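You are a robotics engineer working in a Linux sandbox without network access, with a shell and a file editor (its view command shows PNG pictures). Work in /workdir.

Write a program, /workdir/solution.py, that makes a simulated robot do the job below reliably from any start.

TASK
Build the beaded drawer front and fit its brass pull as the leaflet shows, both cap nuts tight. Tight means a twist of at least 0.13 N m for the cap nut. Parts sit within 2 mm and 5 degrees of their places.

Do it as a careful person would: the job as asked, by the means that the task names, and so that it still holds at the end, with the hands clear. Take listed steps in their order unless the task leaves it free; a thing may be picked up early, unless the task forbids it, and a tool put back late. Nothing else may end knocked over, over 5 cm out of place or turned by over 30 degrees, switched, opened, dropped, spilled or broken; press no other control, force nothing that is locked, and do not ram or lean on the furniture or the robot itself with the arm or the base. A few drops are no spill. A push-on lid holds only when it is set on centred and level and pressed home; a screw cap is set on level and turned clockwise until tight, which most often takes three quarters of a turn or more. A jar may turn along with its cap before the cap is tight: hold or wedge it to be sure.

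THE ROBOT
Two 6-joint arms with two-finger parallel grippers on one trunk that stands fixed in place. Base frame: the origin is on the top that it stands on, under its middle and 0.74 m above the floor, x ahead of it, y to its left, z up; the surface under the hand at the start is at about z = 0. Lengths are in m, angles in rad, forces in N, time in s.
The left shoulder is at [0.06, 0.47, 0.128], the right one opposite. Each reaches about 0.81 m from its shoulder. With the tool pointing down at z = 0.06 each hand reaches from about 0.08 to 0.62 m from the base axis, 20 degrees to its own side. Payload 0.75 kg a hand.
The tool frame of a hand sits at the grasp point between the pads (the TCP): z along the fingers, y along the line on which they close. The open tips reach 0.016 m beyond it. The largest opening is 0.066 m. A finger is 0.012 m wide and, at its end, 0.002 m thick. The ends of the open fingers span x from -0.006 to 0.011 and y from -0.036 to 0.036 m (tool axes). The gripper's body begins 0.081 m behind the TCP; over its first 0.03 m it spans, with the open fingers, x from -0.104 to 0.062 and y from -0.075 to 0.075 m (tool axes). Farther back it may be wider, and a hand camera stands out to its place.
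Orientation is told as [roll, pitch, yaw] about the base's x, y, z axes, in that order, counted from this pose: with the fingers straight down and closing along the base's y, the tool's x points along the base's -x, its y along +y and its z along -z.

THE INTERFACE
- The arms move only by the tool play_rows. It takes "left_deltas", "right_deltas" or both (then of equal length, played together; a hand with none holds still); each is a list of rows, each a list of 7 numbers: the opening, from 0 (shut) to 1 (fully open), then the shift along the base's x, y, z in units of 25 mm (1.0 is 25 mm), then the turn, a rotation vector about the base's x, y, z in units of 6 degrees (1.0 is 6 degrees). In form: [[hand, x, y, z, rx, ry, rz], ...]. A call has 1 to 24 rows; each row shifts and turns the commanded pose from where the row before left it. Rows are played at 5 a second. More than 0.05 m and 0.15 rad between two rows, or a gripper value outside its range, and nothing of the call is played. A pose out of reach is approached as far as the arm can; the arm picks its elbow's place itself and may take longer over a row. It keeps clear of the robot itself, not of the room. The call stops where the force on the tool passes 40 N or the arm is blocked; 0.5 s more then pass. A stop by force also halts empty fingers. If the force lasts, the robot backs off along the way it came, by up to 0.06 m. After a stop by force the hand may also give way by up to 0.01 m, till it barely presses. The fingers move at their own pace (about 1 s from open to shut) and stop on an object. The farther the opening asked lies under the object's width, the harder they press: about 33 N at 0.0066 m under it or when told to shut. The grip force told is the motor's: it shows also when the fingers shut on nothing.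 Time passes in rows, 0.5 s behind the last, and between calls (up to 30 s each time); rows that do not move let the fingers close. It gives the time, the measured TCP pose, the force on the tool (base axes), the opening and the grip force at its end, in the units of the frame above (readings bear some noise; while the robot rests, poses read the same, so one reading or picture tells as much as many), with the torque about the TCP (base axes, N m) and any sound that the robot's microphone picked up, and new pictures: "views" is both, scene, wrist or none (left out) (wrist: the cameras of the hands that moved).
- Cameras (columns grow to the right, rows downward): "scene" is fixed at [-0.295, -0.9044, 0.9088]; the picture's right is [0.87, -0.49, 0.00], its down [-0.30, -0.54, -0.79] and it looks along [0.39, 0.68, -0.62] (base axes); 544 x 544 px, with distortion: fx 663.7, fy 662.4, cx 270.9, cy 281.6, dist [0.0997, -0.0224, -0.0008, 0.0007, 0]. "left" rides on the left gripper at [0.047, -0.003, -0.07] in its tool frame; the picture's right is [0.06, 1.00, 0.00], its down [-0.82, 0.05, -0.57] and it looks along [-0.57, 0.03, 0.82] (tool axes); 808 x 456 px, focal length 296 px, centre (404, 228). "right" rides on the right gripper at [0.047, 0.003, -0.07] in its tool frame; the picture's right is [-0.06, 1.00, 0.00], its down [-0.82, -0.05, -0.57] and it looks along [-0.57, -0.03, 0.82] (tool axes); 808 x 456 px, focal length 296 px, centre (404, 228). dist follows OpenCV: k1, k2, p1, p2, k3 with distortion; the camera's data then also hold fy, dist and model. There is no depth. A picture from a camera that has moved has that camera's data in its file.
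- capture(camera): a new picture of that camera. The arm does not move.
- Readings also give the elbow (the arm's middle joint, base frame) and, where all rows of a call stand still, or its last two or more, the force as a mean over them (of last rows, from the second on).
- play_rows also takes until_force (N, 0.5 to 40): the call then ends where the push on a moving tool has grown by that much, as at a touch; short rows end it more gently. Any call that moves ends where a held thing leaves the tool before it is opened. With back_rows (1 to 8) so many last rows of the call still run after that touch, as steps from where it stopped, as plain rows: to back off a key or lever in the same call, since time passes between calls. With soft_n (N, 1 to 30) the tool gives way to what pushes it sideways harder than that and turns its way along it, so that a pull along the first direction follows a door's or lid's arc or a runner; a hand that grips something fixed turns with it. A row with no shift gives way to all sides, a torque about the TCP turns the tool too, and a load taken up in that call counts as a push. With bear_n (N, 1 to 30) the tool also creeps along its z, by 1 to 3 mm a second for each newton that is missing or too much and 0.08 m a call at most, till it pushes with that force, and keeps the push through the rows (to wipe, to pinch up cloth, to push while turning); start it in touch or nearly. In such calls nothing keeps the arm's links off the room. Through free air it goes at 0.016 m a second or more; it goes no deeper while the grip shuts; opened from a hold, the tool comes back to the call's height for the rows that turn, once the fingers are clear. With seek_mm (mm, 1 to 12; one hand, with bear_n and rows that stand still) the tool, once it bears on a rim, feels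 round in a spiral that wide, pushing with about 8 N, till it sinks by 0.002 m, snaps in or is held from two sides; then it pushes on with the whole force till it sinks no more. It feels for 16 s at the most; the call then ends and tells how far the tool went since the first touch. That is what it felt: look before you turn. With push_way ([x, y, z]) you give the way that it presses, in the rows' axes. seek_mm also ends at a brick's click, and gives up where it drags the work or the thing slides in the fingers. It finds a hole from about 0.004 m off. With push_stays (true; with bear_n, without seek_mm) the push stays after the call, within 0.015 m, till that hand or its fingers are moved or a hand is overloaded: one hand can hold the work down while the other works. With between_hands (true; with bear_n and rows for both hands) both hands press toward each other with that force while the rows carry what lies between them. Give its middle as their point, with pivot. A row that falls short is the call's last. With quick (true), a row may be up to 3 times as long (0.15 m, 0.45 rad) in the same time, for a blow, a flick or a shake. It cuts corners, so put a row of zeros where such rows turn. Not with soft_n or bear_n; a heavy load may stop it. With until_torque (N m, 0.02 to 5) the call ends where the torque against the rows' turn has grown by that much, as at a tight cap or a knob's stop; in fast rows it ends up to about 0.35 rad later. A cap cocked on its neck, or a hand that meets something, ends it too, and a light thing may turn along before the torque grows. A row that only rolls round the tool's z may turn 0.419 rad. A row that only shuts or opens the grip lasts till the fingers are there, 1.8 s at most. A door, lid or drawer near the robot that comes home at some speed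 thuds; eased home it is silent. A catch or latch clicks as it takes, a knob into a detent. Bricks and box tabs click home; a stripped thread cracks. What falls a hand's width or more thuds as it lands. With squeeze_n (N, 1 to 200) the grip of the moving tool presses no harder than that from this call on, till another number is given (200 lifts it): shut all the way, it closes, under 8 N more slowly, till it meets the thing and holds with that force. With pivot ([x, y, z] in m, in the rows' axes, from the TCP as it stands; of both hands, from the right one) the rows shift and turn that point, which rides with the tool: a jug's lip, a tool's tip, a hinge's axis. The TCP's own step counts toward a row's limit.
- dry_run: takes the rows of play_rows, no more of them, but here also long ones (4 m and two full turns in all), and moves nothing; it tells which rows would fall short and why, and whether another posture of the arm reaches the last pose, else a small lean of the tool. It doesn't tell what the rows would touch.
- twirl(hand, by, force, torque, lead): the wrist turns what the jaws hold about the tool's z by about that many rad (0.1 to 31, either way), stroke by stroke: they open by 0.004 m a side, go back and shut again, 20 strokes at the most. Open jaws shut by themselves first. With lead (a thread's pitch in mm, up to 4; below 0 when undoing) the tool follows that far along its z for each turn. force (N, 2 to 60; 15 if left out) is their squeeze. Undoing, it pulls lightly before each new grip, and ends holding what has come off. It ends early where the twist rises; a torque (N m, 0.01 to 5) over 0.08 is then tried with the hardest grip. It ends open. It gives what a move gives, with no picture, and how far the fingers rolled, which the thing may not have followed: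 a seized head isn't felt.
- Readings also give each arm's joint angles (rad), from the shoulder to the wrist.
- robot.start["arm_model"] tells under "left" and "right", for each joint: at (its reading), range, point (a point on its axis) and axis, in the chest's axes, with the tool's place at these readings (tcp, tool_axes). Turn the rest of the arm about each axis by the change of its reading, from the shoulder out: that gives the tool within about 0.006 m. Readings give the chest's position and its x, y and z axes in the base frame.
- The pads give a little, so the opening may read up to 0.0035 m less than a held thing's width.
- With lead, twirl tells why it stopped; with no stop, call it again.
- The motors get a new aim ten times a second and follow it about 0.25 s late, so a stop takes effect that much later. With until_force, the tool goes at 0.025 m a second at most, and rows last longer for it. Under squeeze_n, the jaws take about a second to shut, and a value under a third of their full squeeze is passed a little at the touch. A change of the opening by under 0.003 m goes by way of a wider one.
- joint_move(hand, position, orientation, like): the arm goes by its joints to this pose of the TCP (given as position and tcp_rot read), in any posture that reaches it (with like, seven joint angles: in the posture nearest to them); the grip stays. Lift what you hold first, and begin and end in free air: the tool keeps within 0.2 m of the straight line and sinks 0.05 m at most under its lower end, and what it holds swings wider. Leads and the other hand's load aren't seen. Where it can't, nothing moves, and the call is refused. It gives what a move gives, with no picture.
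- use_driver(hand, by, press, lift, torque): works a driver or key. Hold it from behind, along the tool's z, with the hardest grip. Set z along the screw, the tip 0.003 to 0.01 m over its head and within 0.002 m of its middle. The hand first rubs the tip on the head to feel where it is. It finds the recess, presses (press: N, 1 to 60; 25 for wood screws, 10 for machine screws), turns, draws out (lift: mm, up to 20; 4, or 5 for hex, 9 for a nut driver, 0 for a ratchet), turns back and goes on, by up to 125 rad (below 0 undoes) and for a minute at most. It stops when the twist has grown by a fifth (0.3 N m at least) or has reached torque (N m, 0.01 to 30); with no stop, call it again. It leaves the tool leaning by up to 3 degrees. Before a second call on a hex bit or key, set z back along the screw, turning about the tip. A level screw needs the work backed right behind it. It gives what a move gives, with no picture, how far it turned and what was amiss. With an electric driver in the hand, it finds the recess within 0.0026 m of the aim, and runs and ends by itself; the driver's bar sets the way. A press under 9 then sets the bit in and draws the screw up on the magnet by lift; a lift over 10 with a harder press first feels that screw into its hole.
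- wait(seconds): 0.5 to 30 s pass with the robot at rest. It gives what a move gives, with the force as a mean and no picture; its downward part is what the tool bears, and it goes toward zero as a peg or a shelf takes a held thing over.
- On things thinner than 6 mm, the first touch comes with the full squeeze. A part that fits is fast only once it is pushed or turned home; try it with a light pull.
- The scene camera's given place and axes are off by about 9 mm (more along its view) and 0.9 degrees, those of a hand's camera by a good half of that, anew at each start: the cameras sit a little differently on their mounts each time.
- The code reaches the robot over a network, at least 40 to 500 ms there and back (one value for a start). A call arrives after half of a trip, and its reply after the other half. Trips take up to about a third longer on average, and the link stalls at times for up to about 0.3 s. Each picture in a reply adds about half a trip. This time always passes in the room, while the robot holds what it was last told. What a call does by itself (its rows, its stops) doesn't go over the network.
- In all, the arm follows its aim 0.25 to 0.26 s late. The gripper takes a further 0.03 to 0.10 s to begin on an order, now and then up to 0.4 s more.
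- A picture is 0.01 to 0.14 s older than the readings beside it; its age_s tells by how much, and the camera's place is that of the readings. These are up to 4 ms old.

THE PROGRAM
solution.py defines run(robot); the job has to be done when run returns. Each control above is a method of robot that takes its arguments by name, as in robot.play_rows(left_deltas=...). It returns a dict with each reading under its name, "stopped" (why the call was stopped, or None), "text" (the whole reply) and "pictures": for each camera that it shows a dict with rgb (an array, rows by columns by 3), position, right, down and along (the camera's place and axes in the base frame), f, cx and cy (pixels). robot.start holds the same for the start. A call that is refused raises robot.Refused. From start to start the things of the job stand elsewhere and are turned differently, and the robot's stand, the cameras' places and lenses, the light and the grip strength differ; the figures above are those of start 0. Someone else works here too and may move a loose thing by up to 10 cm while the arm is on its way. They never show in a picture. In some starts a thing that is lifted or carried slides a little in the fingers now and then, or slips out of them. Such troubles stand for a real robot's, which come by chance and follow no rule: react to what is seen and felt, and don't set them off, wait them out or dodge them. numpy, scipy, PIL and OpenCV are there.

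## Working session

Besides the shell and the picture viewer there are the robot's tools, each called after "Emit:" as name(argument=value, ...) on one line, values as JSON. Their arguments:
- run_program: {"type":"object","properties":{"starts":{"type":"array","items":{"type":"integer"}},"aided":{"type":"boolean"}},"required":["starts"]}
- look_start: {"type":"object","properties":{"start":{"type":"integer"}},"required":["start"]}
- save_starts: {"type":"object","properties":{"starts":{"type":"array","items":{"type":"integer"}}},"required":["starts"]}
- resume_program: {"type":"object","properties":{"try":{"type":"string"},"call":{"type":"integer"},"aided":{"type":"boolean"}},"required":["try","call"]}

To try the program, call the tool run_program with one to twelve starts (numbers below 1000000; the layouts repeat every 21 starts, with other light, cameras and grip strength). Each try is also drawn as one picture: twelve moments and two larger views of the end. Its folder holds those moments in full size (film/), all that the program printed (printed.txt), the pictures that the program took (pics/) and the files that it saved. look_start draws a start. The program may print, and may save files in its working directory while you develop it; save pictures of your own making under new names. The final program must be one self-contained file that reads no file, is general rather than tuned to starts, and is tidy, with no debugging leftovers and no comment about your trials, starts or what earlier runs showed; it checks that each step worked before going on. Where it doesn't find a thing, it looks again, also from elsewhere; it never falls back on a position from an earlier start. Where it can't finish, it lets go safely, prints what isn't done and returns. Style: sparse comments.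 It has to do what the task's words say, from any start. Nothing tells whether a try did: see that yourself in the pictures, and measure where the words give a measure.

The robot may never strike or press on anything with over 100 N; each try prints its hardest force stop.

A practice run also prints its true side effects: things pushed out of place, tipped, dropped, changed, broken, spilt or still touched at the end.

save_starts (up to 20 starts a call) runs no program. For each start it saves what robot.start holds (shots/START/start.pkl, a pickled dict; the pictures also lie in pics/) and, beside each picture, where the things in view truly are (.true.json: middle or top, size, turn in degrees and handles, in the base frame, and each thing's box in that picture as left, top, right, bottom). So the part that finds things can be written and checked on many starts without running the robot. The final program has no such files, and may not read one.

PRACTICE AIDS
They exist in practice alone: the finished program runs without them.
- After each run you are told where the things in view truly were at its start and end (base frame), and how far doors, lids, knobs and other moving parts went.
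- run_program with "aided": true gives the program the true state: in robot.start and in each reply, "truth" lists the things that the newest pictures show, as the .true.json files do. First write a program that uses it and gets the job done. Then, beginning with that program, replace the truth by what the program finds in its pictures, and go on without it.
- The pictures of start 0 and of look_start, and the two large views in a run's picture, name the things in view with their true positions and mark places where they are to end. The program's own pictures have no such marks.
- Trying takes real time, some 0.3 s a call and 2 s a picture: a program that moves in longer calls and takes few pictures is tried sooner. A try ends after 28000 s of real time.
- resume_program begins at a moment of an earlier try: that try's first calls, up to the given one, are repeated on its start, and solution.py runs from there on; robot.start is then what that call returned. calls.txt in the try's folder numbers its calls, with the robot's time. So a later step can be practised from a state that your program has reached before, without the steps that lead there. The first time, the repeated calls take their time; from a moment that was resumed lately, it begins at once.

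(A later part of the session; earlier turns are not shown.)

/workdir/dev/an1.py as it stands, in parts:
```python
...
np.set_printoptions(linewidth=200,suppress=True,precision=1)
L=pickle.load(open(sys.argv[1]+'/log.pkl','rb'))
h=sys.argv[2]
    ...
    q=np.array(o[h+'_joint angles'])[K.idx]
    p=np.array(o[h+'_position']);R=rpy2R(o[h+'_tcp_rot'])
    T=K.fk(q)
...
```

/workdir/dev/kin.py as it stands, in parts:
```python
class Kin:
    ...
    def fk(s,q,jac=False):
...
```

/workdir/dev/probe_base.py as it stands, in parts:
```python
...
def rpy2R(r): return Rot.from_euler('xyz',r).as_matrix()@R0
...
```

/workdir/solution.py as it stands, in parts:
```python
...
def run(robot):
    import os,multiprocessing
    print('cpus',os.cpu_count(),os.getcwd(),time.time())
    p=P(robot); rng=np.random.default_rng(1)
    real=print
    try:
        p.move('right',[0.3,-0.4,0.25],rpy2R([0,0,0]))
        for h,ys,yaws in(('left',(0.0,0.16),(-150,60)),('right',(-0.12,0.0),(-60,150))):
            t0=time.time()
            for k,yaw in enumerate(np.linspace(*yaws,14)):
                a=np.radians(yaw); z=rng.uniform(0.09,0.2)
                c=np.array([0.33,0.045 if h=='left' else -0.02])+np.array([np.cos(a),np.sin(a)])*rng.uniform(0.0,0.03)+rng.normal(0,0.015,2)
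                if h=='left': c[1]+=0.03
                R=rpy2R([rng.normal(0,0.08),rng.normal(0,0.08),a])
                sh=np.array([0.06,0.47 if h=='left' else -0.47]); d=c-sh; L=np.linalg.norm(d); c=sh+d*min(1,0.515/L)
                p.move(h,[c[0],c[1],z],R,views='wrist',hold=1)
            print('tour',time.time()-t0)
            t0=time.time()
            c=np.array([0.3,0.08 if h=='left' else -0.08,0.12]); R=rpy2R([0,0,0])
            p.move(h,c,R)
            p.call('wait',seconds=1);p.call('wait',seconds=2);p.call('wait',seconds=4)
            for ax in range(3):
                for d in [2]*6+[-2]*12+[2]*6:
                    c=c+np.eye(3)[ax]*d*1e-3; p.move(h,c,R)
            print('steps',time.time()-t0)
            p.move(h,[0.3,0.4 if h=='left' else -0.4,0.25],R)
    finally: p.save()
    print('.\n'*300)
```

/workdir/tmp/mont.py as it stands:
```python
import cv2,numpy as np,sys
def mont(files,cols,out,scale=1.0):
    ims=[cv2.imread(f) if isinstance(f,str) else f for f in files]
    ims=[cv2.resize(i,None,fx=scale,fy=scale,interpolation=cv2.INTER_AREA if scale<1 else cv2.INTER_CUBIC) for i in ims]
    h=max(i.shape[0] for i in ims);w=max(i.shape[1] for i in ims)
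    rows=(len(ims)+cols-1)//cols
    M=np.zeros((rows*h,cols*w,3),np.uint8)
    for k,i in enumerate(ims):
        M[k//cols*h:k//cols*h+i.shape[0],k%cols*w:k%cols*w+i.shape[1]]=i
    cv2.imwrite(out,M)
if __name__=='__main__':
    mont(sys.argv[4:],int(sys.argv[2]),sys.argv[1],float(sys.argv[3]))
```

View /workdir/tmp/a.png

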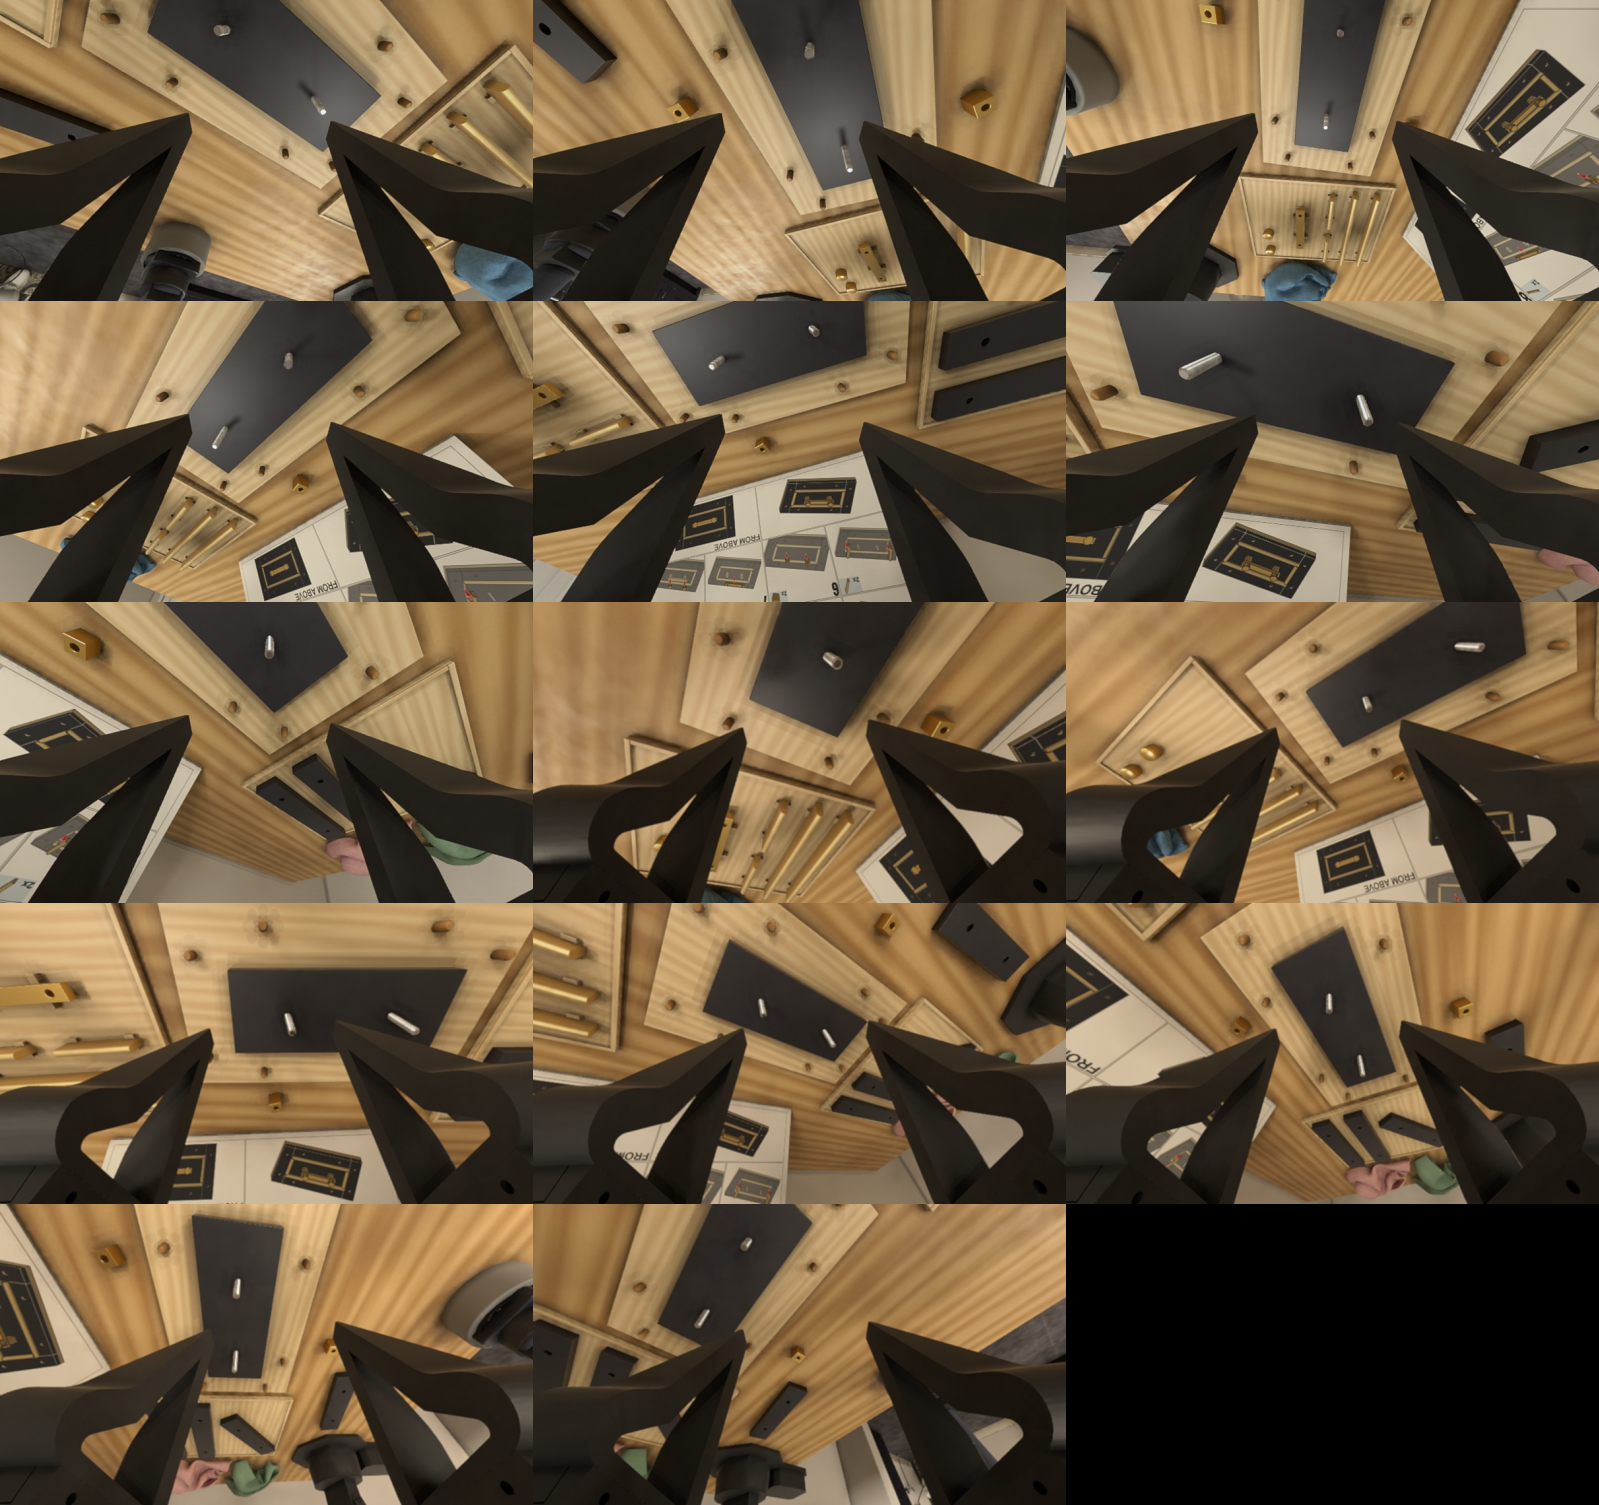

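```bash
cd /workdir; cat > dev/vis0.py <<'E'
import numpy as np, cv2, pickle
from scipy.spatial import ConvexHull
from scipy.spatial.transform import Rotation as Rot
from scipy.ndimage import map_coordinates
def pose(R=None,p=(0,0,0)):
    T=np.eye(4)
    if R is not None: T[:3,:3]=R
    T[:3,3]=p; return T
def inv(T): return pose(T[:3,:3].T,-T[:3,:3].T@T[:3,3])
def rotz(a): return Rot.from_rotvec([0,0,a]).as_matrix()
def xf(T,P): return np.asarray(P)@T[:3,:3].T+T[:3,3]
def exp6(v): return pose(Rot.from_rotvec(v[3:]).as_matrix(),v[:3])
def log6(T): return np.r_[T[:3,3],Rot.from_matrix(T[:3,:3]).as_rotvec()]
def campose(pic): 
    u,_,v=np.linalg.svd(np.array([pic['right'],pic['down'],pic['along']]).T)
    return pose(u@v,pic['position'])
F,CX,CY=295.9,403.5,227.5
def proj(P): return P[...,:2]/P[...,2:]*F+(CX,CY)
def rays(uv): return np.concatenate([(np.asarray(uv,float)-(CX,CY))/F,np.ones(np.shape(uv)[:-1]+(1,))],-1)
class Solid:
    def __init__(s,V,mat):
        s.V=V=np.array(V,float); s.mat=mat
        H=ConvexHull(V)
        _,first,face=np.unique(H.equations.round(5)+0.0,axis=0,return_index=True,return_inverse=True)
        face=face.ravel(); s.planes=H.equations[first]
        E=[(*np.delete(H.simplices[i],k),face[i],face[j]) for i in range(len(face)) for k,j in enumerate(H.neighbors[i]) if face[i]<face[j]]
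        s.E=np.array(E)
    def hit(s,o,D):
        den=D@s.planes[:,:3].T; num=-(s.planes[:,:3]@o+s.planes[:,3])
        with np.errstate(divide='ignore',invalid='ignore'): t=num/den
        lo=np.where(den<0,t,-np.inf).max(1); hi=np.where(den>0,t,np.inf).min(1)
        return np.where((lo<hi)&(lo>0),lo,np.inf)
def box(lx,ly,z0,z1,mat,x=0,y=0): return Solid([(x+a*lx/2,y+b*ly/2,z) for a in(-1,1) for b in(-1,1) for z in(z0,z1)],mat)
def lathe(prof,mat,x=0,y=0,n=16):
    a=np.arange(n)*2*np.pi/n
    return Solid(np.vstack([np.c_[x+r*np.cos(a),y+r*np.sin(a),np.full(n,z)] for r,z in prof]),mat)
def outline(S,T,step=5):
    o=inv(T)[:3,3]; front=S.planes[:,:3]@o+S.planes[:,3]>0
    E=S.E[front[S.E[:,2]]!=front[S.E[:,3]]]
    A,B=xf(T,S.V[E[:,0]]),xf(T,S.V[E[:,1]])
    n=np.clip(np.round(np.linalg.norm(A-B,axis=1)*F/np.maximum(0.06,(A[:,2]+B[:,2])/2)/step),1,200).astype(int)
    i=np.repeat(np.arange(len(E)),n); f=(np.concatenate([np.arange(k) for k in n])+.5)/n[i]
    P=A[i]+(B-A)[i]*f[:,None]
    N=np.cross(A,B)[i]; N*=-np.sign(N@xf(T,S.V.mean(0)))[:,None]
    nn=N[:,:2]/np.linalg.norm(N[:,:2],axis=1)[:,None]
    ok=P[:,2]>0.02
    return P[ok],nn[ok]
def cast(items,uv):
    D=rays(uv); best=np.full(len(D),np.inf); who=np.full(len(D),-1)
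    for k,(S,T) in enumerate(items):
        t=S.hit(inv(T)[:3,3],D@T[:3,:3]); m=t<best; best[m]=t[m]; who[m]=k
    return who
def draw(img,items,scale=1,col=(0,255,0),step=2):
    for k,(S,T) in enumerate(items):
        P,n=outline(S,T,step/scale); uv=proj(P); ok=cast(items,uv-0.3*n)==k
        for u,v in (uv[ok]+.5)*scale-.5:
            if 0<=u<img.shape[1]-1 and 0<=v<img.shape[0]-1: img[int(round(v)),int(round(u))]=col
    return img
def pics(run,h):
    L=pickle.load(open(run+'/log.pkl','rb'))
    return L,[e for e in L[1:] if h in e['out'].get('pictures',{})]
E
cat > dev/an2.py <<'E'
import sys; exec(open('dev/vis0.py').read()); sys.path.insert(0,'tmp')
from mont import mont
np.set_printoptions(linewidth=200,suppress=True,precision=1)
DF=pose(rotz(-np.pi/2),(0.33,0.045,0))
sol=[box(.2,.08,.012,.026,'dark'),box(.3,.18,0,.012,'wood')]+[lathe([(.003,.026),(.003,.062)],'steel',x=x) for x in(-.048,.048)]
def measure(img,mask,uv,n,L,sign):
    s=np.arange(-L-2,L+2.01,0.5)
    G=uv[:,None]+n[:,None]*s[None,:,None]
    pr=map_coordinates(img,[G[...,1],G[...,0]],order=1)
    bad=map_coordinates(mask,[G[...,1],G[...,0]],order=0,cval=1)>0
    g=(pr[:,4:]-pr[:,:-4])*sign; g[bad[:,4:]|bad[:,:-4]]=-1; s=s[2:-2]
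    k=g[:,1:-1].argmax(1)+1; r=np.arange(len(k))
    a,b,c=g[r,k-1],g[r,k],g[r,k+1]
    d=s[k]+0.5*np.clip(0.5*(a-c)/np.minimum(a-2*b+c,-1e-6),-1,1)
    return d,b,(a>0)&(c>0)&~bad[:,len(s)//2+2]
def fit(img,mask,T,which):
    T0=T
    for L in(50,50,30,20,12,8,5,3,3):
        items=[(S,T) for S in sol]; JJ=[];rr=[];PP=[];NN=[];UU=[];KK=[]
        for k in which if L<10 else which[:1]:
            P,n=outline(sol[k],T); uv=proj(P)
            wi,wo=cast(items,uv-n),cast(items,uv+n)
            ok=(wi==k)&((wo!=2)&(wo!=3) if k==0 else (wo==0) if k>1 else wo<0)
            d,b,v=measure(img if k!=1 else blue,mask,uv,n,L,1 if k==0 else -1); ok&=v&(b>(15 if k!=1 else 8))
            PP.append(P[ok]);NN.append(n[ok]);UU.append((uv+n*d[:,None])[ok]);KK.append(np.full(ok.sum(),k))
        P,n,U,K=map(np.concatenate,(PP,NN,UU,KK)); Po=xf(inv(T),P)
        for it in range(6):
            P=xf(T,Po); r=((U-proj(P))*n).sum(1)
            g=F/P[:,2:]*np.c_[n,-(n*P[:,:2]).sum(1)/P[:,2]]
            J=np.c_[g,np.cross(P,g)]; w=1/(1+(r/max(0.5,L/6))**2)
            W=np.diag(1/np.array([.02]*3+[.06]*3)**2)*(max(1,L/3)**2)
            H=J.T@(J*w[:,None])+W
            T=exp6(np.linalg.solve(H,J.T@(w*r)-W@log6(T@inv(T0))))@T
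    return T,r,K,H,U
res={};ims=[]
for run in sys.argv[1:]:
  for h in('left','right'):
    L,E=pics(run,h)
    mx=np.max([e['out']['pictures'][h]['rgb'][...,0] for e in E],0)
    mask=cv2.dilate(cv2.morphologyEx((mx<95).astype(np.uint8),cv2.MORPH_OPEN,np.ones((5,5))),np.ones((7,7)))
    mask[:2]=1;mask[-2:]=1;mask[:,:2]=1;mask[:,-2:]=1
    for e in E:
        pic=e['out']['pictures'][h]; rgb=pic['rgb'].astype(np.float32); C=campose(pic)
        blue=rgb[...,2]
        T,r,K,H,U=fit(rgb[...,0]*1.5-rgb[...,2]*0.7,mask,inv(C)@DF,[0,1,2,3])
        Ct=DF@inv(T); 
        print(run[-3:],h,len(r),'rms %.2f'%np.median(abs(r)),[round(float(np.median(r[K==k])),1) if (K==k).any() else None for k in range(4)],'dp',(Ct[:3,3]-C[:3,3])*1e3,'dR',np.degrees(Rot.from_matrix(Ct[:3,:3]@C[:3,:3].T).as_rotvec()))
        im=draw(pic['rgb'][...,::-1].copy(),[(S,T) for S in sol]); ims.append(im)
        res.setdefault((run,h),[]).append((T,H,U,K))
pickle.dump(res,open('tmp/res.pkl','wb'))
mont(ims[0:28:5],2,'tmp/a.png')
E
python3 dev/an2.py runs/004_start21
```

```text
t21 left 379 rms 0.17 [-0.2, 0.1, 0.2, -0.3] dp [ 0.9 -0.5 -0.2] dR [ 0.7 -1.1  1.8]
t21 left 330 rms 0.12 [-0.1, 0.0, 0.1, -0.3] dp [ 0.4 -0.2  0.2] dR [ 1.1 -1.2  1.8]
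t21 left 310 rms 0.14 [-0.2, 0.1, 0.1, -0.4] dp [ 1.1 -0.4  0.2] dR [ 1.4 -0.9  1.6]
t21 left 375 rms 0.21 [-0.2, 0.1, 0.3, -0.4] dp [ 1.8 -0.5  0.3] dR [ 1.2 -0.8  1.8]
t21 left 315 rms 0.12 [-0.1, 0.0, 0.3, -0.4] dp [1.8 0.1 0.1] dR [ 1.6 -0.4  1.9]
t21 left 428 rms 0.25 [-0.3, 0.2, -0.1, -0.0] dp [ 2.2  0.7 -0.2] dR [ 1.4 -0.3  1.6]
t21 left 333 rms 0.13 [-0.2, 0.1, -0.8, -0.2] dp [ 1.6  0.7 -0.9] dR [1.6 0.4 1.6]
t21 left 369 rms 0.16 [-0.3, 0.1, 0.1, -0.3] dp [ 1.7  1.1 -0.4] dR [1.3 0.4 1.7]
t21 left 299 rms 0.14 [-0.1, 0.1, 0.1, -0.3] dp [ 1.2  1.6 -0.5] dR [1.1 0.4 1.9]
t21 left 377 rms 0.23 [-0.3, 0.2, 0.2, -0.1] dp [ 0.7  1.  -1.3] dR [1.  0.8 1.5]
t21 left 409 rms 0.31 [-0.4, 0.1, 0.2, 0.0] dp [ 0.3  1.  -0.7] dR [0.8 0.6 1.9]
t21 left 317 rms 0.14 [-0.2, 0.1, 0.0, -0.1] dp [ 0.5  2.3 -0.6] dR [0.6 0.4 1.8]
t21 left 268 rms 0.14 [-0.2, 0.1, 0.3, None] dp [ 0.6  2.1 -0.7] dR [0.  0.4 1.8]
t21 left 227 rms 0.12 [-0.3, 0.0, -0.0, None] dp [-0.   2.2 -1. ] dR [-0.3  0.2  1.8]
t21 right 323 rms 0.25 [-0.5, 0.1, None, 0.1] dp [-7.7  6.7 11.2] dR [ 2.6  0.7 -1.2]
t21 right 325 rms 0.17 [-0.4, 0.1, None, 0.1] dp [-10.6   6.    8.7] dR [ 2.5  1.1 -0.8]
t21 right 384 rms 0.26 [-0.5, 0.1, 0.1, 0.3] dp [-9.1  3.6 11. ] dR [ 2.3  1.  -0.9]
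t21 right 301 rms 0.29 [-0.4, 0.1, 0.5, -0.0] dp [-10.7   1.6   8.4] dR [ 2.3  1.1 -0.6]
t21 right 353 rms 0.31 [-0.4, 0.2, 0.1, -0.1] dp [-9.9 -0.5  9.1] dR [ 2.   0.7 -1.1]
t21 right 367 rms 0.25 [-0.6, 0.1, None, 0.1] dp [-9.6 -2.   8. ] dR [ 2.1  0.7 -1. ]
t21 right 375 rms 0.29 [-0.5, 0.1, -0.1, -0.1] dp [-7.4 -5.2  7.5] dR [ 2.   0.7 -1. ]
t21 right 382 rms 0.24 [-0.5, 0.1, -0.6, -0.0] dp [-5.5 -4.5  7.4] dR [ 1.8  0.8 -1.1]
t21 right 356 rms 0.36 [-0.5, 0.1, -0.2, -0.1] dp [-4.5 -6.1  6.4] dR [ 1.8  0.5 -0.8]
t21 right 370 rms 0.32 [-0.4, 0.2, -0.3, 0.3] dp [-2.5 -5.5  6.7] dR [ 1.7  0.4 -1. ]
t21 right 327 rms 0.31 [-0.5, 0.2, -0.3, -0.2] dp [ 0.1 -5.3  6.4] dR [ 1.8  0.1 -0.9]
t21 right 361 rms 0.26 [-0.5, 0.1, -0.1, -0.1] dp [ 0.5 -3.7  6.4] dR [ 2.   0.1 -0.8]
t21 right 310 rms 0.25 [-0.4, 0.1, -0.1, 0.1] dp [ 3.3 -1.6  6.2] dR [ 1.8  0.2 -0.7]
t21 right 359 rms 0.20 [-0.2, 0.1, -0.0, 0.3] dp [4.9 0.7 5.8] dR [ 2.1  0.2 -0.8]
```

View /workdir/tmp/a.png

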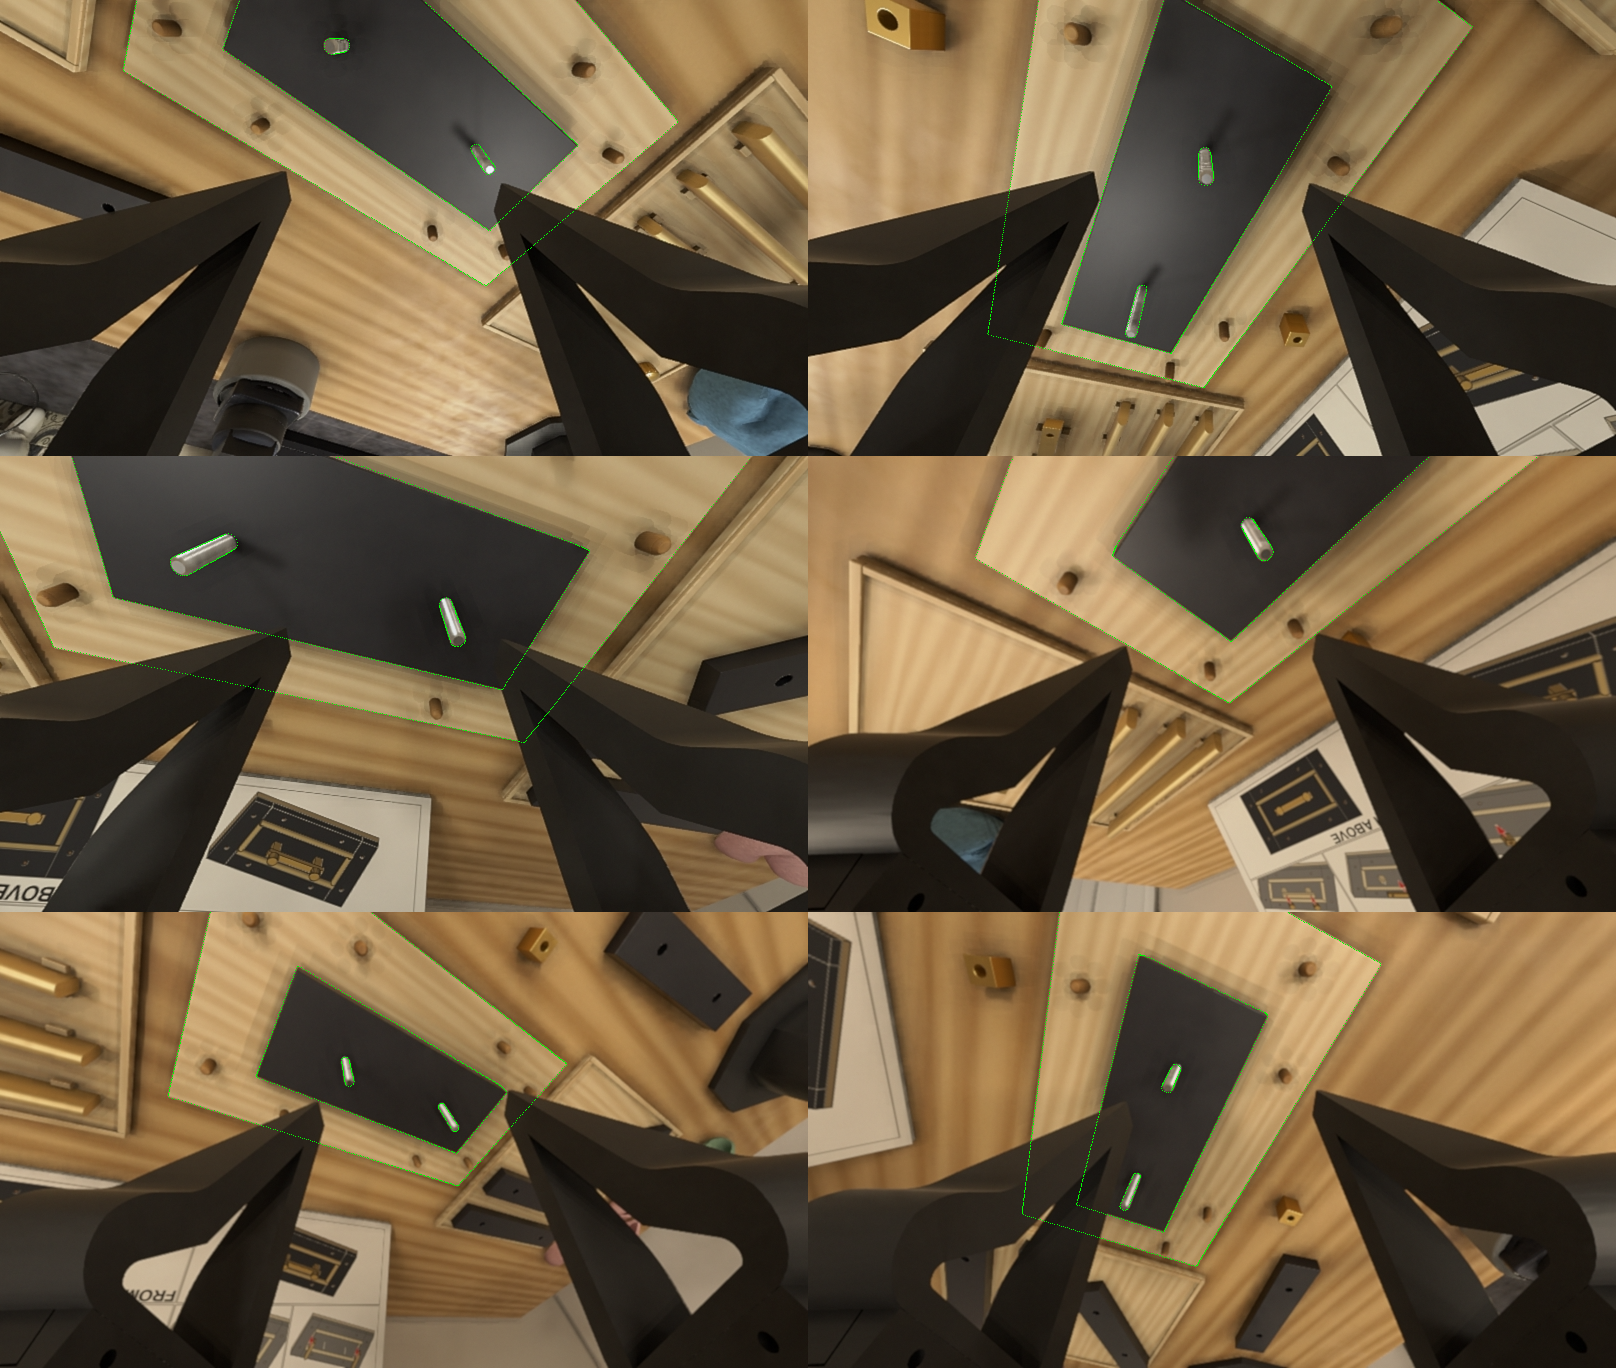

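```bash
cd /workdir; sed -i "s/rgb=pic\['rgb'\].astype(np.float32)/rgb=(pic['rgb'].astype(np.float32)\/255)**2.2*400/; s/ok&=v&(b>(15 if k!=1 else 8))/ok\&=v\&(b>(10 if k!=1 else 8))/" dev/an2.py; python3 dev/an2.py runs/004_start{0,21,42} | awk 'NR%9==0'
cat > dev/an3.py <<'E'
import sys; exec(open('dev/vis0.py').read()); exec(open('dev/probe_base.py').read()); exec(open('dev/kin.py').read())
from scipy.optimize import least_squares
np.set_printoptions(linewidth=200,suppress=True,precision=1)
DF=pose(rotz(-np.pi/2),(0.33,0.045,0))
res=pickle.load(open('tmp/res.pkl','rb'))
for (run,h),rs in res.items():
    L,E=pics(run,h); K=Kin(L[0]['out']['arm_model'][h])
    D=[]
    for e,(T,H,U,_) in zip(E,rs):
        o=e['out']; Tt=pose(rpy2R(o[h+'_tcp_rot']),o[h+'_position']); C=campose(o['pictures'][h])
        q=np.array(o[h+'_joint angles'])[K.idx]
        D.append((q,Tt,C,T,np.linalg.cholesky(H).T))
    M=np.array([log6(inv(d[1])@d[2]) for d in D]); M0=exp6(M.mean(0))
    def grav(q):
        T,J,A,P=K.fk(q,True)
        ms=[(0.8,(P[1]+P[2])/2,1),(0.75,(P[2]+P[4])/2,2),(1.0,P[4]+(T[:3,3]-P[4])*0.45,5)]
        return np.array([sum(np.dot(np.cross(c-P[j],[0,0,-9.8*m]),A[j]) for m,c,k in ms if k>=j) for j in range(6)])
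    G=[grav(d[0]) for d in D]
    def pred(x,i):
        q,Tt,C,T,S=D[i]
        dq=x[:6]+np.r_[0,x[12],x[13],x[14],x[14],0]*G[i]
        return exp6(np.r_[x[15:21]])@K.fk(q+dq)@inv(K.fk(q))@C@inv(M0)@exp6(x[6:12])@M0
    for name,sig in(('off+mount',[.03]*6+[.004]*3+[.007]*3+[1e-7]*9),('+sag',[.03]*6+[.004]*3+[.007]*3+[.01]*3+[1e-7]*6),('+base',[.03]*6+[.004]*3+[.007]*3+[.01]*3+[.005]*3+[.01]*3)):
        sig=np.array(sig)
        def f(x,raw=False):
            r=[log6(inv(pred(x*sig,i))@DF@inv(D[i][3])) for i in range(len(D))]
            if raw: return np.array(r)
            return np.r_[np.concatenate([np.linalg.solve(np.linalg.cholesky(np.linalg.inv(D[i][4].T@D[i][4])+np.diag([.0002]*3+[.001]*3)**2),r[i]) for i in range(len(D))]),x]
        s=least_squares(f,np.zeros(21)); r=f(s.x,True); x=s.x*sig
        print(run[-3:],h,name,'cost %.0f'%s.cost,'rms mm',(r[:,:3].std(0)*1e3).round(2).tolist(),'deg',np.degrees(r[:,3:].std(0)).round(2).tolist(),'\n     off',x[:6]*1e3,'mount',x[6:12]*1e3,'sag',x[12:15]*1e3,'base',x[15:]*1e3)
print(M.mean(0),M.std(0)*1e3,G[0])
E
python3 dev/an3.py
```

```text
rt0 left 302 rms 0.10 [-0.0, -0.0, -0.3, -0.3] dp [-6.1  2.   8.5] dR [ 0.4 -0.2  1.8]
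rt0 right 265 rms 0.11 [-0.1, 0.0, None, -0.2] dp [-2.8 -3.9  2.6] dR [ 2.7  0.8 -0.5]
rt0 right 296 rms 0.09 [-0.0, 0.0, -0.6, -0.1] dp [ 0.3  7.2 -0.2] dR [ 1.6  0.8 -0.5]
t21 left 367 rms 0.10 [-0.1, 0.0, -0.3, -0.8] dp [ 1.6  1.2 -0.3] dR [1.3 0.3 1.7]
t21 right 384 rms 0.14 [-0.2, 0.0, -1.6, -0.1] dp [-9.9  3.6 10.9] dR [ 2.3  0.9 -0.9]
t21 right 361 rms 0.16 [-0.2, 0.0, -0.9, -0.5] dp [ 0.9 -3.6  6.7] dR [ 1.9  0.2 -0.8]
t42 left 324 rms 0.09 [0.0, -0.0, -1.1, -0.3] dp [-4.7  0.9  7.4] dR [0.8 0.1 1.4]
t42 right 318 rms 0.12 [-0.1, 0.0, None, -0.4] dp [-10.    5.1   8.3] dR [ 2.   0.9 -0.3]
t42 right 325 rms 0.14 [-0.1, 0.0, -2.2, -0.4] dp [-1.  -3.7  6.3] dR [ 2.4  0.2 -0.5]
rt0 left off+mount cost 15773 rms mm [5.29, 14.76, 8.94] deg [0.33, 0.31, 0.17] 
     off [ -7.2   0.1  30.2 -13.6 -19.4  17.6] mount [  8.3  -4.2 -17.6   4.    7.   -6.5] sag [ 0. -0.  0.] base [ 0. -0.  0.  0. -0. -0.]
rt0 left +sag cost 15752 rms mm [5.29, 14.76, 8.93] deg [0.33, 0.31, 0.21] 
     off [ -7.4   9.8  19.5 -12.8 -24.6  17.9] mount [  8.4  -4.1 -19.4   3.2   7.5  -6.3] sag [ -1.    3.6 -25. ] base [ 0. -0.  0.  0. -0. -0.]
rt0 left +base cost 15418 rms mm [5.28, 14.39, 8.85] deg [0.41, 0.34, 0.26] 
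     off [-17.1 -83.4 112.4  18.7 -30.2  29.3] mount [  8.6  -3.9 -13.9   3.9   5.9  -7.2] sag [4.3 0.5 2.4] base [ 14.8  -6.   -8.2   0.3 -40.2 -26.8]
rt0 right off+mount cost 356 rms mm [1.32, 1.57, 1.08] deg [0.44, 0.51, 0.48] 
     off [  0.  -14.5  13.9  28.1 -27.   11.8] mount [-0.7 -6.   2.1 -7.1  2.5  0.5] sag [-0.  0.  0.] base [-0. -0. -0.  0.  0. -0.]
rt0 right +sag cost 306 rms mm [1.32, 1.39, 0.89] deg [0.41, 0.48, 0.46] 
     off [  0.   31.2 132.9  28.  -23.1  12.3] mount [-0.7 -6.   2.8 -7.4  2.4  0.3] sag [ -5.2 -30.7  15.5] base [-0. -0. -0.  0.  0. -0.]
rt0 right +base cost 288 rms mm [1.4, 1.34, 0.84] deg [0.42, 0.49, 0.44] 
     off [ -1.3  29.1 124.1  18.3 -17.8   6.8] mount [-0.8 -5.9  0.6 -7.3  2.8 -0. ] sag [ -4.8 -29.4   7.5] base [-2.9  4.1 -0.1  8.3  6.9 -4.7]
t21 left off+mount cost 13104 rms mm [5.43, 15.73, 9.23] deg [0.34, 0.3, 0.15] 
     off [ -3.7   1.9  17.1 -14.7  -8.6  26.9] mount [ 2.3 -0.3 -4.5 -2.1 19.7 -1.5] sag [ 0. -0.  0.] base [ 0. -0.  0. -0. -0.  0.]
t21 left +sag cost 13076 rms mm [5.44, 15.74, 9.22] deg [0.34, 0.3, 0.19] 
     off [ -3.8  17.9   8.9 -13.8 -13.9  26.7] mount [ 2.3 -0.3 -6.4 -2.8 20.2 -1.8] sag [ -1.8   3.  -26.2] base [ 0. -0.  0.  0. -0. -0.]
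t21 left +base cost 12865 rms mm [5.46, 15.48, 9.16] deg [0.41, 0.31, 0.22] 
     off [-14.6 -41.6  63.6  12.7 -18.9  29.4] mount [ 2.6 -0.2 -0.5 -2.2 19.5 -1.7] sag [ 1.1  2.7 -6.3] base [  9.5  -3.7  -6.    6.7 -30.2 -16.9]
t21 right off+mount cost 450 rms mm [1.84, 1.78, 1.3] deg [0.48, 0.64, 0.63] 
     off [  1.  -15.4  14.6  26.7 -26.6  15.3] mount [ 7.8 -2.9 -4.5  3.1  4.7  0.9] sag [-0. -0. -0.] base [-0. -0. -0.  0.  0. -0.]
t21 right +sag cost 388 rms mm [1.82, 1.59, 1.08] deg [0.44, 0.61, 0.61] 
     off [  0.9  34.  144.   26.5 -21.   15.6] mount [ 7.8 -2.9 -3.3  2.8  4.4  0.8] sag [ -5.6 -33.7  20.1] base [-0. -0. -0.  0.  0. -0.]
t21 right +base cost 374 rms mm [1.87, 1.56, 1.04] deg [0.46, 0.61, 0.59] 
     off [ -0.7  34.4 136.4  18.5 -15.5  10.7] mount [ 7.7 -2.8 -5.7  2.9  4.7  0.4] sag [ -5.4 -32.7  11.6] base [-2.5  3.9 -0.3  9.   4.5 -3.8]
t42 left off+mount cost 18482 rms mm [6.32, 15.56, 13.53] deg [0.59, 0.53, 0.27] 
     off [ -6.4   0.4  26.3  -9.1 -16.2  11.3] mount [  5.7  -6.9 -14.   -1.4   8.  -12.3] sag [-0. -0.  0.] base [ 0. -0. -0.  0. -0. -0.]
t42 left +sag cost 17694 rms mm [6.46, 15.5, 12.63] deg [0.78, 0.45, 0.46] 
     off [  -5.9  197.5 -264.1  -10.4  -21.1   14.6] mount [  5.7  -7.  -16.3  -1.1   8.2 -10.7] sag [-24.2  73.7 -21.8] base [ 0. -0.  0.  0. -0. -0.]
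t42 left +base cost 17107 rms mm [6.15, 15.11, 12.51] deg [0.79, 0.53, 0.48] 
     off [-29.7  13.6 -94.1  28.3 -29.4  19.9] mount [ 5.8 -6.7 -9.1  0.4  7.3 -8.9] sag [-15.5  64.7  12.6] base [ 17.8 -15.5 -21.6  15.4 -40.5 -33.1]
t42 right off+mount cost 639 rms mm [1.94, 2.15, 1.34] deg [0.58, 0.65, 0.73] 
     off [  0.7 -16.   15.2  29.  -26.1   5.7] mount [ 5.6 -2.1 -4.3  6.5 -3.5  0.7] sag [-0. -0.  0.] base [-0.  0. -0.  0.  0. -0.]
t42 right +sag cost 544 rms mm [1.92, 1.88, 1.08] deg [0.53, 0.62, 0.7] 
     off [  0.6  54.2 164.   28.9 -20.7   6. ] mount [ 5.6 -2.1 -3.4  5.9 -3.9  0.7] sag [ -8.  -38.6  20.7] base [-0.  0. -0.  0.  0. -0.]
t42 right +base cost 515 rms mm [2.04, 1.81, 1.04] deg [0.55, 0.63, 0.66] 
     off [ -1.1  45.  160.1  15.7 -14.4  -0.8] mount [ 5.5 -2.  -5.2  5.9 -3.4  0.6] sag [ -7.1 -37.5  12.9] base [-3.5  6.   0.6 11.4  9.3 -5.3]
[ 0.   0.  -0.1 -0.5 -0.5  1.6] [0.6 0.3 0.1 1.2 0.8 0.6] [0.  8.3 4.  0.  0.  0. ]
```

```bash
cd /workdir; python3 dev/an2.py runs/004_start{0,21,42} | grep -E "^rt0"
```

```text
rt0 left 376 rms 0.14 [-0.0, -0.0, 0.0, -0.6] dp [4.9 4.9 9.7] dR [ 0.7 -0.2  1.8]
rt0 left 329 rms 0.13 [0.1, -0.0, -0.2, -0.3] dp [ 3.6  5.2 10.4] dR [ 0.9 -0.4  1.8]
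rt0 left 239 rms 0.12 [0.0, -0.0, -0.2, -1.4] dp [ 2.9 59.6  9.7] dR [ 0.9 -0.1  1.5]
rt0 left 261 rms 0.20 [0.0, -0.1, -2.0, -0.7] dp [ 0.3 60.1 10.4] dR [ 0.6 -0.2  1.7]
rt0 left 295 rms 0.12 [0.1, -0.0, 0.2, -0.4] dp [-0.8  6.7 10. ] dR [ 0.8 -0.   1.9]
rt0 left 311 rms 0.37 [0.3, -0.2, 3.8, -0.1] dp [-3.  -6.6 10.2] dR [ 2.1 -0.3  2.5]
rt0 left 342 rms 0.11 [0.0, -0.0, -0.5, -0.3] dp [-3.1  5.8  9. ] dR [0.8 0.3 1.6]
rt0 left 372 rms 0.12 [-0.1, 0.0, -0.3, -0.5] dp [-5.1  3.9  8.9] dR [0.5 0.1 1.5]
rt0 left 302 rms 0.10 [-0.0, -0.0, -0.3, -0.3] dp [-6.1  2.   8.5] dR [ 0.4 -0.2  1.8]
rt0 left 366 rms 0.17 [-0.1, 0.1, -0.2, -0.1] dp [-6.   0.9  8.2] dR [0.6 0.2 1.5]
rt0 left 415 rms 0.14 [-0.2, 0.1, -0.6, -0.1] dp [-5.9 -2.   8.2] dR [ 0.5 -0.2  1.7]
rt0 left 341 rms 0.12 [-0.0, 0.0, -0.3, -0.0] dp [-3.8 -3.6  8.3] dR [ 0.6 -0.4  1.7]
rt0 left 269 rms 0.08 [-0.1, 0.0, 0.0, None] dp [-4.1 -4.8  7.7] dR [ 0.3 -0.5  1.7]
rt0 left 228 rms 0.10 [-0.0, -0.0, -0.7, None] dp [-2.9 -5.   7.7] dR [ 0.3 -0.5  1.8]
rt0 right 273 rms 0.73 [0.1, -0.1, None, -0.6] dp [-3.6  3.5 -3.2] dR [-0.1  1.8 -0.6]
rt0 right 317 rms 0.13 [-0.1, 0.0, None, -0.6] dp [-6.8 -2.8  2.6] dR [ 2.9  0.5 -0.5]
rt0 right 381 rms 0.14 [-0.3, 0.1, -0.5, -0.1] dp [-4.5 -3.7  3.4] dR [ 2.8  0.5 -0.7]
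rt0 right 265 rms 0.11 [-0.1, 0.0, None, -0.2] dp [-2.8 -3.9  2.6] dR [ 2.7  0.8 -0.5]
rt0 right 340 rms 0.19 [-0.1, 0.1, -0.3, -0.4] dp [-1.5 -3.6  1.9] dR [ 2.7  0.7 -0.9]
rt0 right 365 rms 0.20 [-0.3, 0.1, -0.2, -0.7] dp [-0.  -3.   1.2] dR [ 2.6  0.9 -0.9]
rt0 right 382 rms 0.13 [-0.2, 0.0, -0.6, -0.3] dp [ 1.2 -1.3  0.8] dR [ 2.5  0.9 -0.9]
rt0 right 398 rms 0.14 [-0.1, 0.0, -0.9, -0.7] dp [ 2.2 -0.5  0.3] dR [ 2.3  1.  -0.9]
rt0 right 358 rms 0.12 [-0.1, 0.0, -1.8, -1.5] dp [2.8 0.9 0.4] dR [ 2.2  1.  -0.6]
rt0 right 377 rms 0.14 [-0.1, 0.1, -1.5, -1.7] dp [3.2 3.  0.1] dR [ 2.   1.1 -0.8]
rt0 right 319 rms 0.17 [-0.1, 0.1, -1.2, -0.5] dp [2.1 3.8 0.1] dR [ 2.   0.8 -0.8]
rt0 right 361 rms 0.14 [-0.1, 0.1, -1.1, -0.4] dp [ 1.7  5.7 -0.7] dR [ 1.7  0.9 -0.7]
rt0 right 296 rms 0.09 [-0.0, 0.0, -0.6, -0.1] dp [ 0.3  7.2 -0.2] dR [ 1.6  0.8 -0.5]
rt0 right 314 rms 0.14 [-0.1, 0.0, None, 0.1] dp [-0.9  7.9 -1. ] dR [ 1.6  0.5 -0.7]
```

```bash
cd /workdir; python3 - <<'E'
s=open('dev/an2.py').read()
s=s.replace("def fit(img,mask,T,which):\n    T0=T\n    for L in(50,50,30,20,12,8,5,3,3):","def fit(img,mask,T,which):\n    T0=T\n    for L in(50,50,30,20,12,8,5,3,3) if not INIT else (8,5,3,3):")
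s=s.replace("res={};ims=[]","import os\nINIT=pickle.load(open('tmp/init.pkl','rb')) if os.path.exists('tmp/init.pkl') else None\nres={};ims=[]")
s=s.replace("for e in E:\n        pic","for i,e in enumerate(E):\n        pic").replace("mask,inv(C)@DF,","mask,inv(INIT[run,h][i] if INIT else C)@DF,")
open('dev/an2.py','w').write(s)
s=open('dev/an3.py').read()
s=s.replace("s=least_squares(f,np.zeros(21));","s=least_squares(f,np.zeros(21),loss='cauchy',f_scale=3);").replace("for (run,h),rs in res.items():","INIT={}\nfor (run,h),rs in res.items():")
s=s.replace("        print(run[-3:]","        if name=='off+mount': INIT[run,h]=[pred(x,i) for i in range(len(D))]\n        print(run[-3:]")
s+="pickle.dump(INIT,open('tmp/init.pkl','wb'))\n"
open('dev/an3.py','w').write(s)
E
python3 dev/an3.py >/dev/null;  python3 dev/an2.py runs/004_start{0,21,42} >/dev/null; python3 dev/an3.py
```

```text
rt0 left off+mount cost 25 rms mm [0.21, 0.28, 0.19] deg [0.05, 0.08, 0.04] 
     off [ 0.8  2.3 -7.6 -9.6 13.8 29.4] mount [ 6.3  0.4 -7.7  3.   0.3 -1.6] sag [-0.  0.  0.] base [ 0. -0.  0. -0.  0. -0.]
rt0 left +sag cost 25 rms mm [0.22, 0.28, 0.19] deg [0.05, 0.08, 0.04] 
     off [ 0.8  3.  -8.3 -9.5 13.3 29.5] mount [ 6.3  0.4 -7.9  2.9  0.3 -1.6] sag [-0.1  0.3 -2.1] base [ 0. -0.  0. -0.  0. -0.]
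rt0 left +base cost 16 rms mm [0.25, 0.28, 0.12] deg [0.06, 0.07, 0.04] 
     off [  4.5  -3.9  -1.7 -15.3  12.7  34.2] mount [ 6.2  0.5 -7.6  2.9  0.2 -1.7] sag [ 0.4 -0.6  0.1] base [ 0.  -0.3  1.8 -2.7  6.  -0.6]
rt0 right off+mount cost 30 rms mm [0.18, 0.28, 0.27] deg [0.09, 0.05, 0.06] 
     off [ -0.  -15.4  15.8  28.1 -29.2  12.3] mount [-0.8 -5.9  1.7 -7.9  4.6  0.3] sag [ 0. -0. -0.] base [-0. -0. -0.  0. -0. -0.]
rt0 right +sag cost 23 rms mm [0.17, 0.28, 0.2] deg [0.07, 0.05, 0.05] 
     off [ -0.1 -24.6  40.   28.  -28.2  12.2] mount [-0.9 -5.9  2.1 -7.8  4.7  0.3] sag [ 1.  -6.2  5.6] base [-0. -0. -0.  0. -0. -0.]
rt0 right +base cost 12 rms mm [0.21, 0.25, 0.14] deg [0.06, 0.03, 0.04] 
     off [ -4.1  -5.4   7.6  26.7 -24.8   2.4] mount [-0.8 -5.8 -0.2 -8.   5.1 -0.2] sag [ 0.3 -2.1 -1.3] base [-3.4  1.1 -0.2  1.1  0.7 -6.5]
t21 left off+mount cost 22 rms mm [0.25, 0.26, 0.2] deg [0.04, 0.06, 0.04] 
     off [  1.7   2.6  -9.2 -10.4  13.9  31.6] mount [ 0.7  2.9  2.7 -4.5 13.5 -1.5] sag [-0.  0.  0.] base [ 0. -0.  0. -0.  0. -0.]
t21 left +sag cost 21 rms mm [0.26, 0.25, 0.19] deg [0.04, 0.06, 0.04] 
     off [  1.7   6.2 -11.6 -10.2  12.8  31.6] mount [ 0.7  2.9  2.3 -4.7 13.6 -1.5] sag [-0.4  0.8 -4.8] base [ 0. -0.  0. -0.  0. -0.]
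t21 left +base cost 16 rms mm [0.24, 0.23, 0.16] deg [0.04, 0.06, 0.04] 
     off [  4.6  -6.7  -0.2 -13.8  12.8  36.4] mount [ 0.6  3.   2.4 -4.7 13.4 -2. ] sag [ 0.3 -0.3 -2.6] base [ 0.8 -0.5  0.1 -1.8  3.7 -2.1]
t21 right off+mount cost 42 rms mm [0.2, 0.31, 0.32] deg [0.1, 0.06, 0.07] 
     off [  1.  -16.5  17.2  26.5 -29.4  15.9] mount [ 7.6 -2.8 -5.   2.1  6.9  0.7] sag [ 0. -0.  0.] base [-0. -0. -0.  0. -0. -0.]
t21 right +sag cost 31 rms mm [0.19, 0.33, 0.23] deg [0.08, 0.06, 0.06] 
     off [  0.9 -29.6  39.5  26.4 -27.1  15.9] mount [ 7.6 -2.8 -4.1  2.2  6.9  0.6] sag [ 1.4 -6.   8.8] base [-0. -0. -0.  0. -0. -0.]
t21 right +base cost 20 rms mm [0.16, 0.39, 0.15] deg [0.08, 0.05, 0.05] 
     off [ -3.9  -5.5   6.8  27.8 -24.1   5.4] mount [ 7.7 -2.7 -6.7  2.   7.2  0.1] sag [ 0.5 -2.3  2.4] base [-3.1  0.4 -0.4  0.3 -2.3 -6.1]
t42 left off+mount cost 26 rms mm [0.25, 0.33, 0.3] deg [0.06, 0.08, 0.04] 
     off [  1.5   4.2 -11.8  -8.9  16.8  28.7] mount [ 3.7 -3.4 -5.6 -0.5 -0.4 -1.6] sag [ 0. -0. -0.] base [ 0. -0.  0. -0.  0. -0.]
t42 left +sag cost 26 rms mm [0.26, 0.33, 0.3] deg [0.06, 0.07, 0.04] 
     off [ 1.5  4.5 -7.2 -8.8 16.1 28.7] mount [ 3.7 -3.4 -5.8 -0.6 -0.4 -1.6] sag [-0.  -1.  -3.1] base [ 0. -0.  0. -0.  0. -0.]
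t42 left +base cost 17 rms mm [0.29, 0.29, 0.22] deg [0.05, 0.07, 0.03] 
     off [  3.8 -11.3   6.8 -13.9  15.5  32.8] mount [ 3.6 -3.3 -5.3 -0.6 -0.5 -1.8] sag [ 0.8 -2.3  0.6] base [ 0.4 -1.3  0.5 -1.9  5.5 -1.4]
t42 right off+mount cost 31 rms mm [0.26, 0.26, 0.23] deg [0.08, 0.05, 0.06] 
     off [  0.5 -17.3  18.8  29.1 -30.    6.5] mount [ 5.4 -2.  -5.1  5.5 -0.6  0.1] sag [ 0. -0.  0.] base [-0. -0. -0.  0. -0. -0.]
t42 right +sag cost 26 rms mm [0.24, 0.26, 0.19] deg [0.07, 0.05, 0.05] 
     off [  0.4 -23.4  38.5  29.  -28.    6.4] mount [ 5.3 -2.  -4.4  5.5 -0.6  0.2] sag [ 0.7 -5.3  7.6] base [-0. -0. -0. -0.  0. -0.]
t42 right +base cost 13 rms mm [0.22, 0.23, 0.1] deg [0.05, 0.04, 0.04] 
     off [ -4.6   0.4   5.5  28.5 -24.9  -5.3] mount [ 5.4 -1.9 -7.   5.2 -0.3 -0.3] sag [-0.3 -1.7  0.6] base [-3.8  0.9 -0.1  0.5 -0.1 -7.4]
[ 0.   0.  -0.1 -0.5 -0.5  1.6] [0.6 0.3 0.1 1.2 0.8 0.6] [0.  8.3 4.  0.  0.  0. ]
```

```bash
cd /workdir; cat > dev/an4.py <<'E'
import sys; exec(open('dev/vis0.py').read()); sys.path.insert(0,'tmp')
from mont import mont
res=pickle.load(open('tmp/res.pkl','rb'))
def ortho(rgb,T,z,x0,x1,y0,y1,s):
    X,Y=np.meshgrid(np.arange(x0,x1,s),np.arange(y1,y0,-s))
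    P=xf(T,np.stack([X,Y,np.full(X.shape,z)],-1)); uv=proj(P).astype(np.float32)
    return cv2.remap(rgb[...,::-1],uv[...,0],uv[...,1],cv2.INTER_CUBIC)
if __name__=='__main__':
  ims=[]
  for h in('left','right'):
    L,E=pics('runs/004_start0',h)
    for e,(T,*_) in zip(E,res['runs/004_start0',h]):
        ims.append(ortho(e['out']['pictures'][h]['rgb'],T,0.012,-.16,.16,-.1,.1,0.00025))
  A=np.array(ims).astype(np.float32); A[(A[...,2]<90)]=np.nan
  import warnings; warnings.simplefilter('ignore')
  M=np.nan_to_num(np.nanmedian(A[::2],0)).astype(np.uint8)
  for x in range(-150,151,10): M[:,int((x+160)*4)][::4]=(255,0,0)
  for y in range(-90,91,10): M[int((100-y)*4)][::4]=(255,0,0)
  cv2.imwrite('tmp/a.png',M)
E
python3 dev/an4.py
```

```text
(no output)
```

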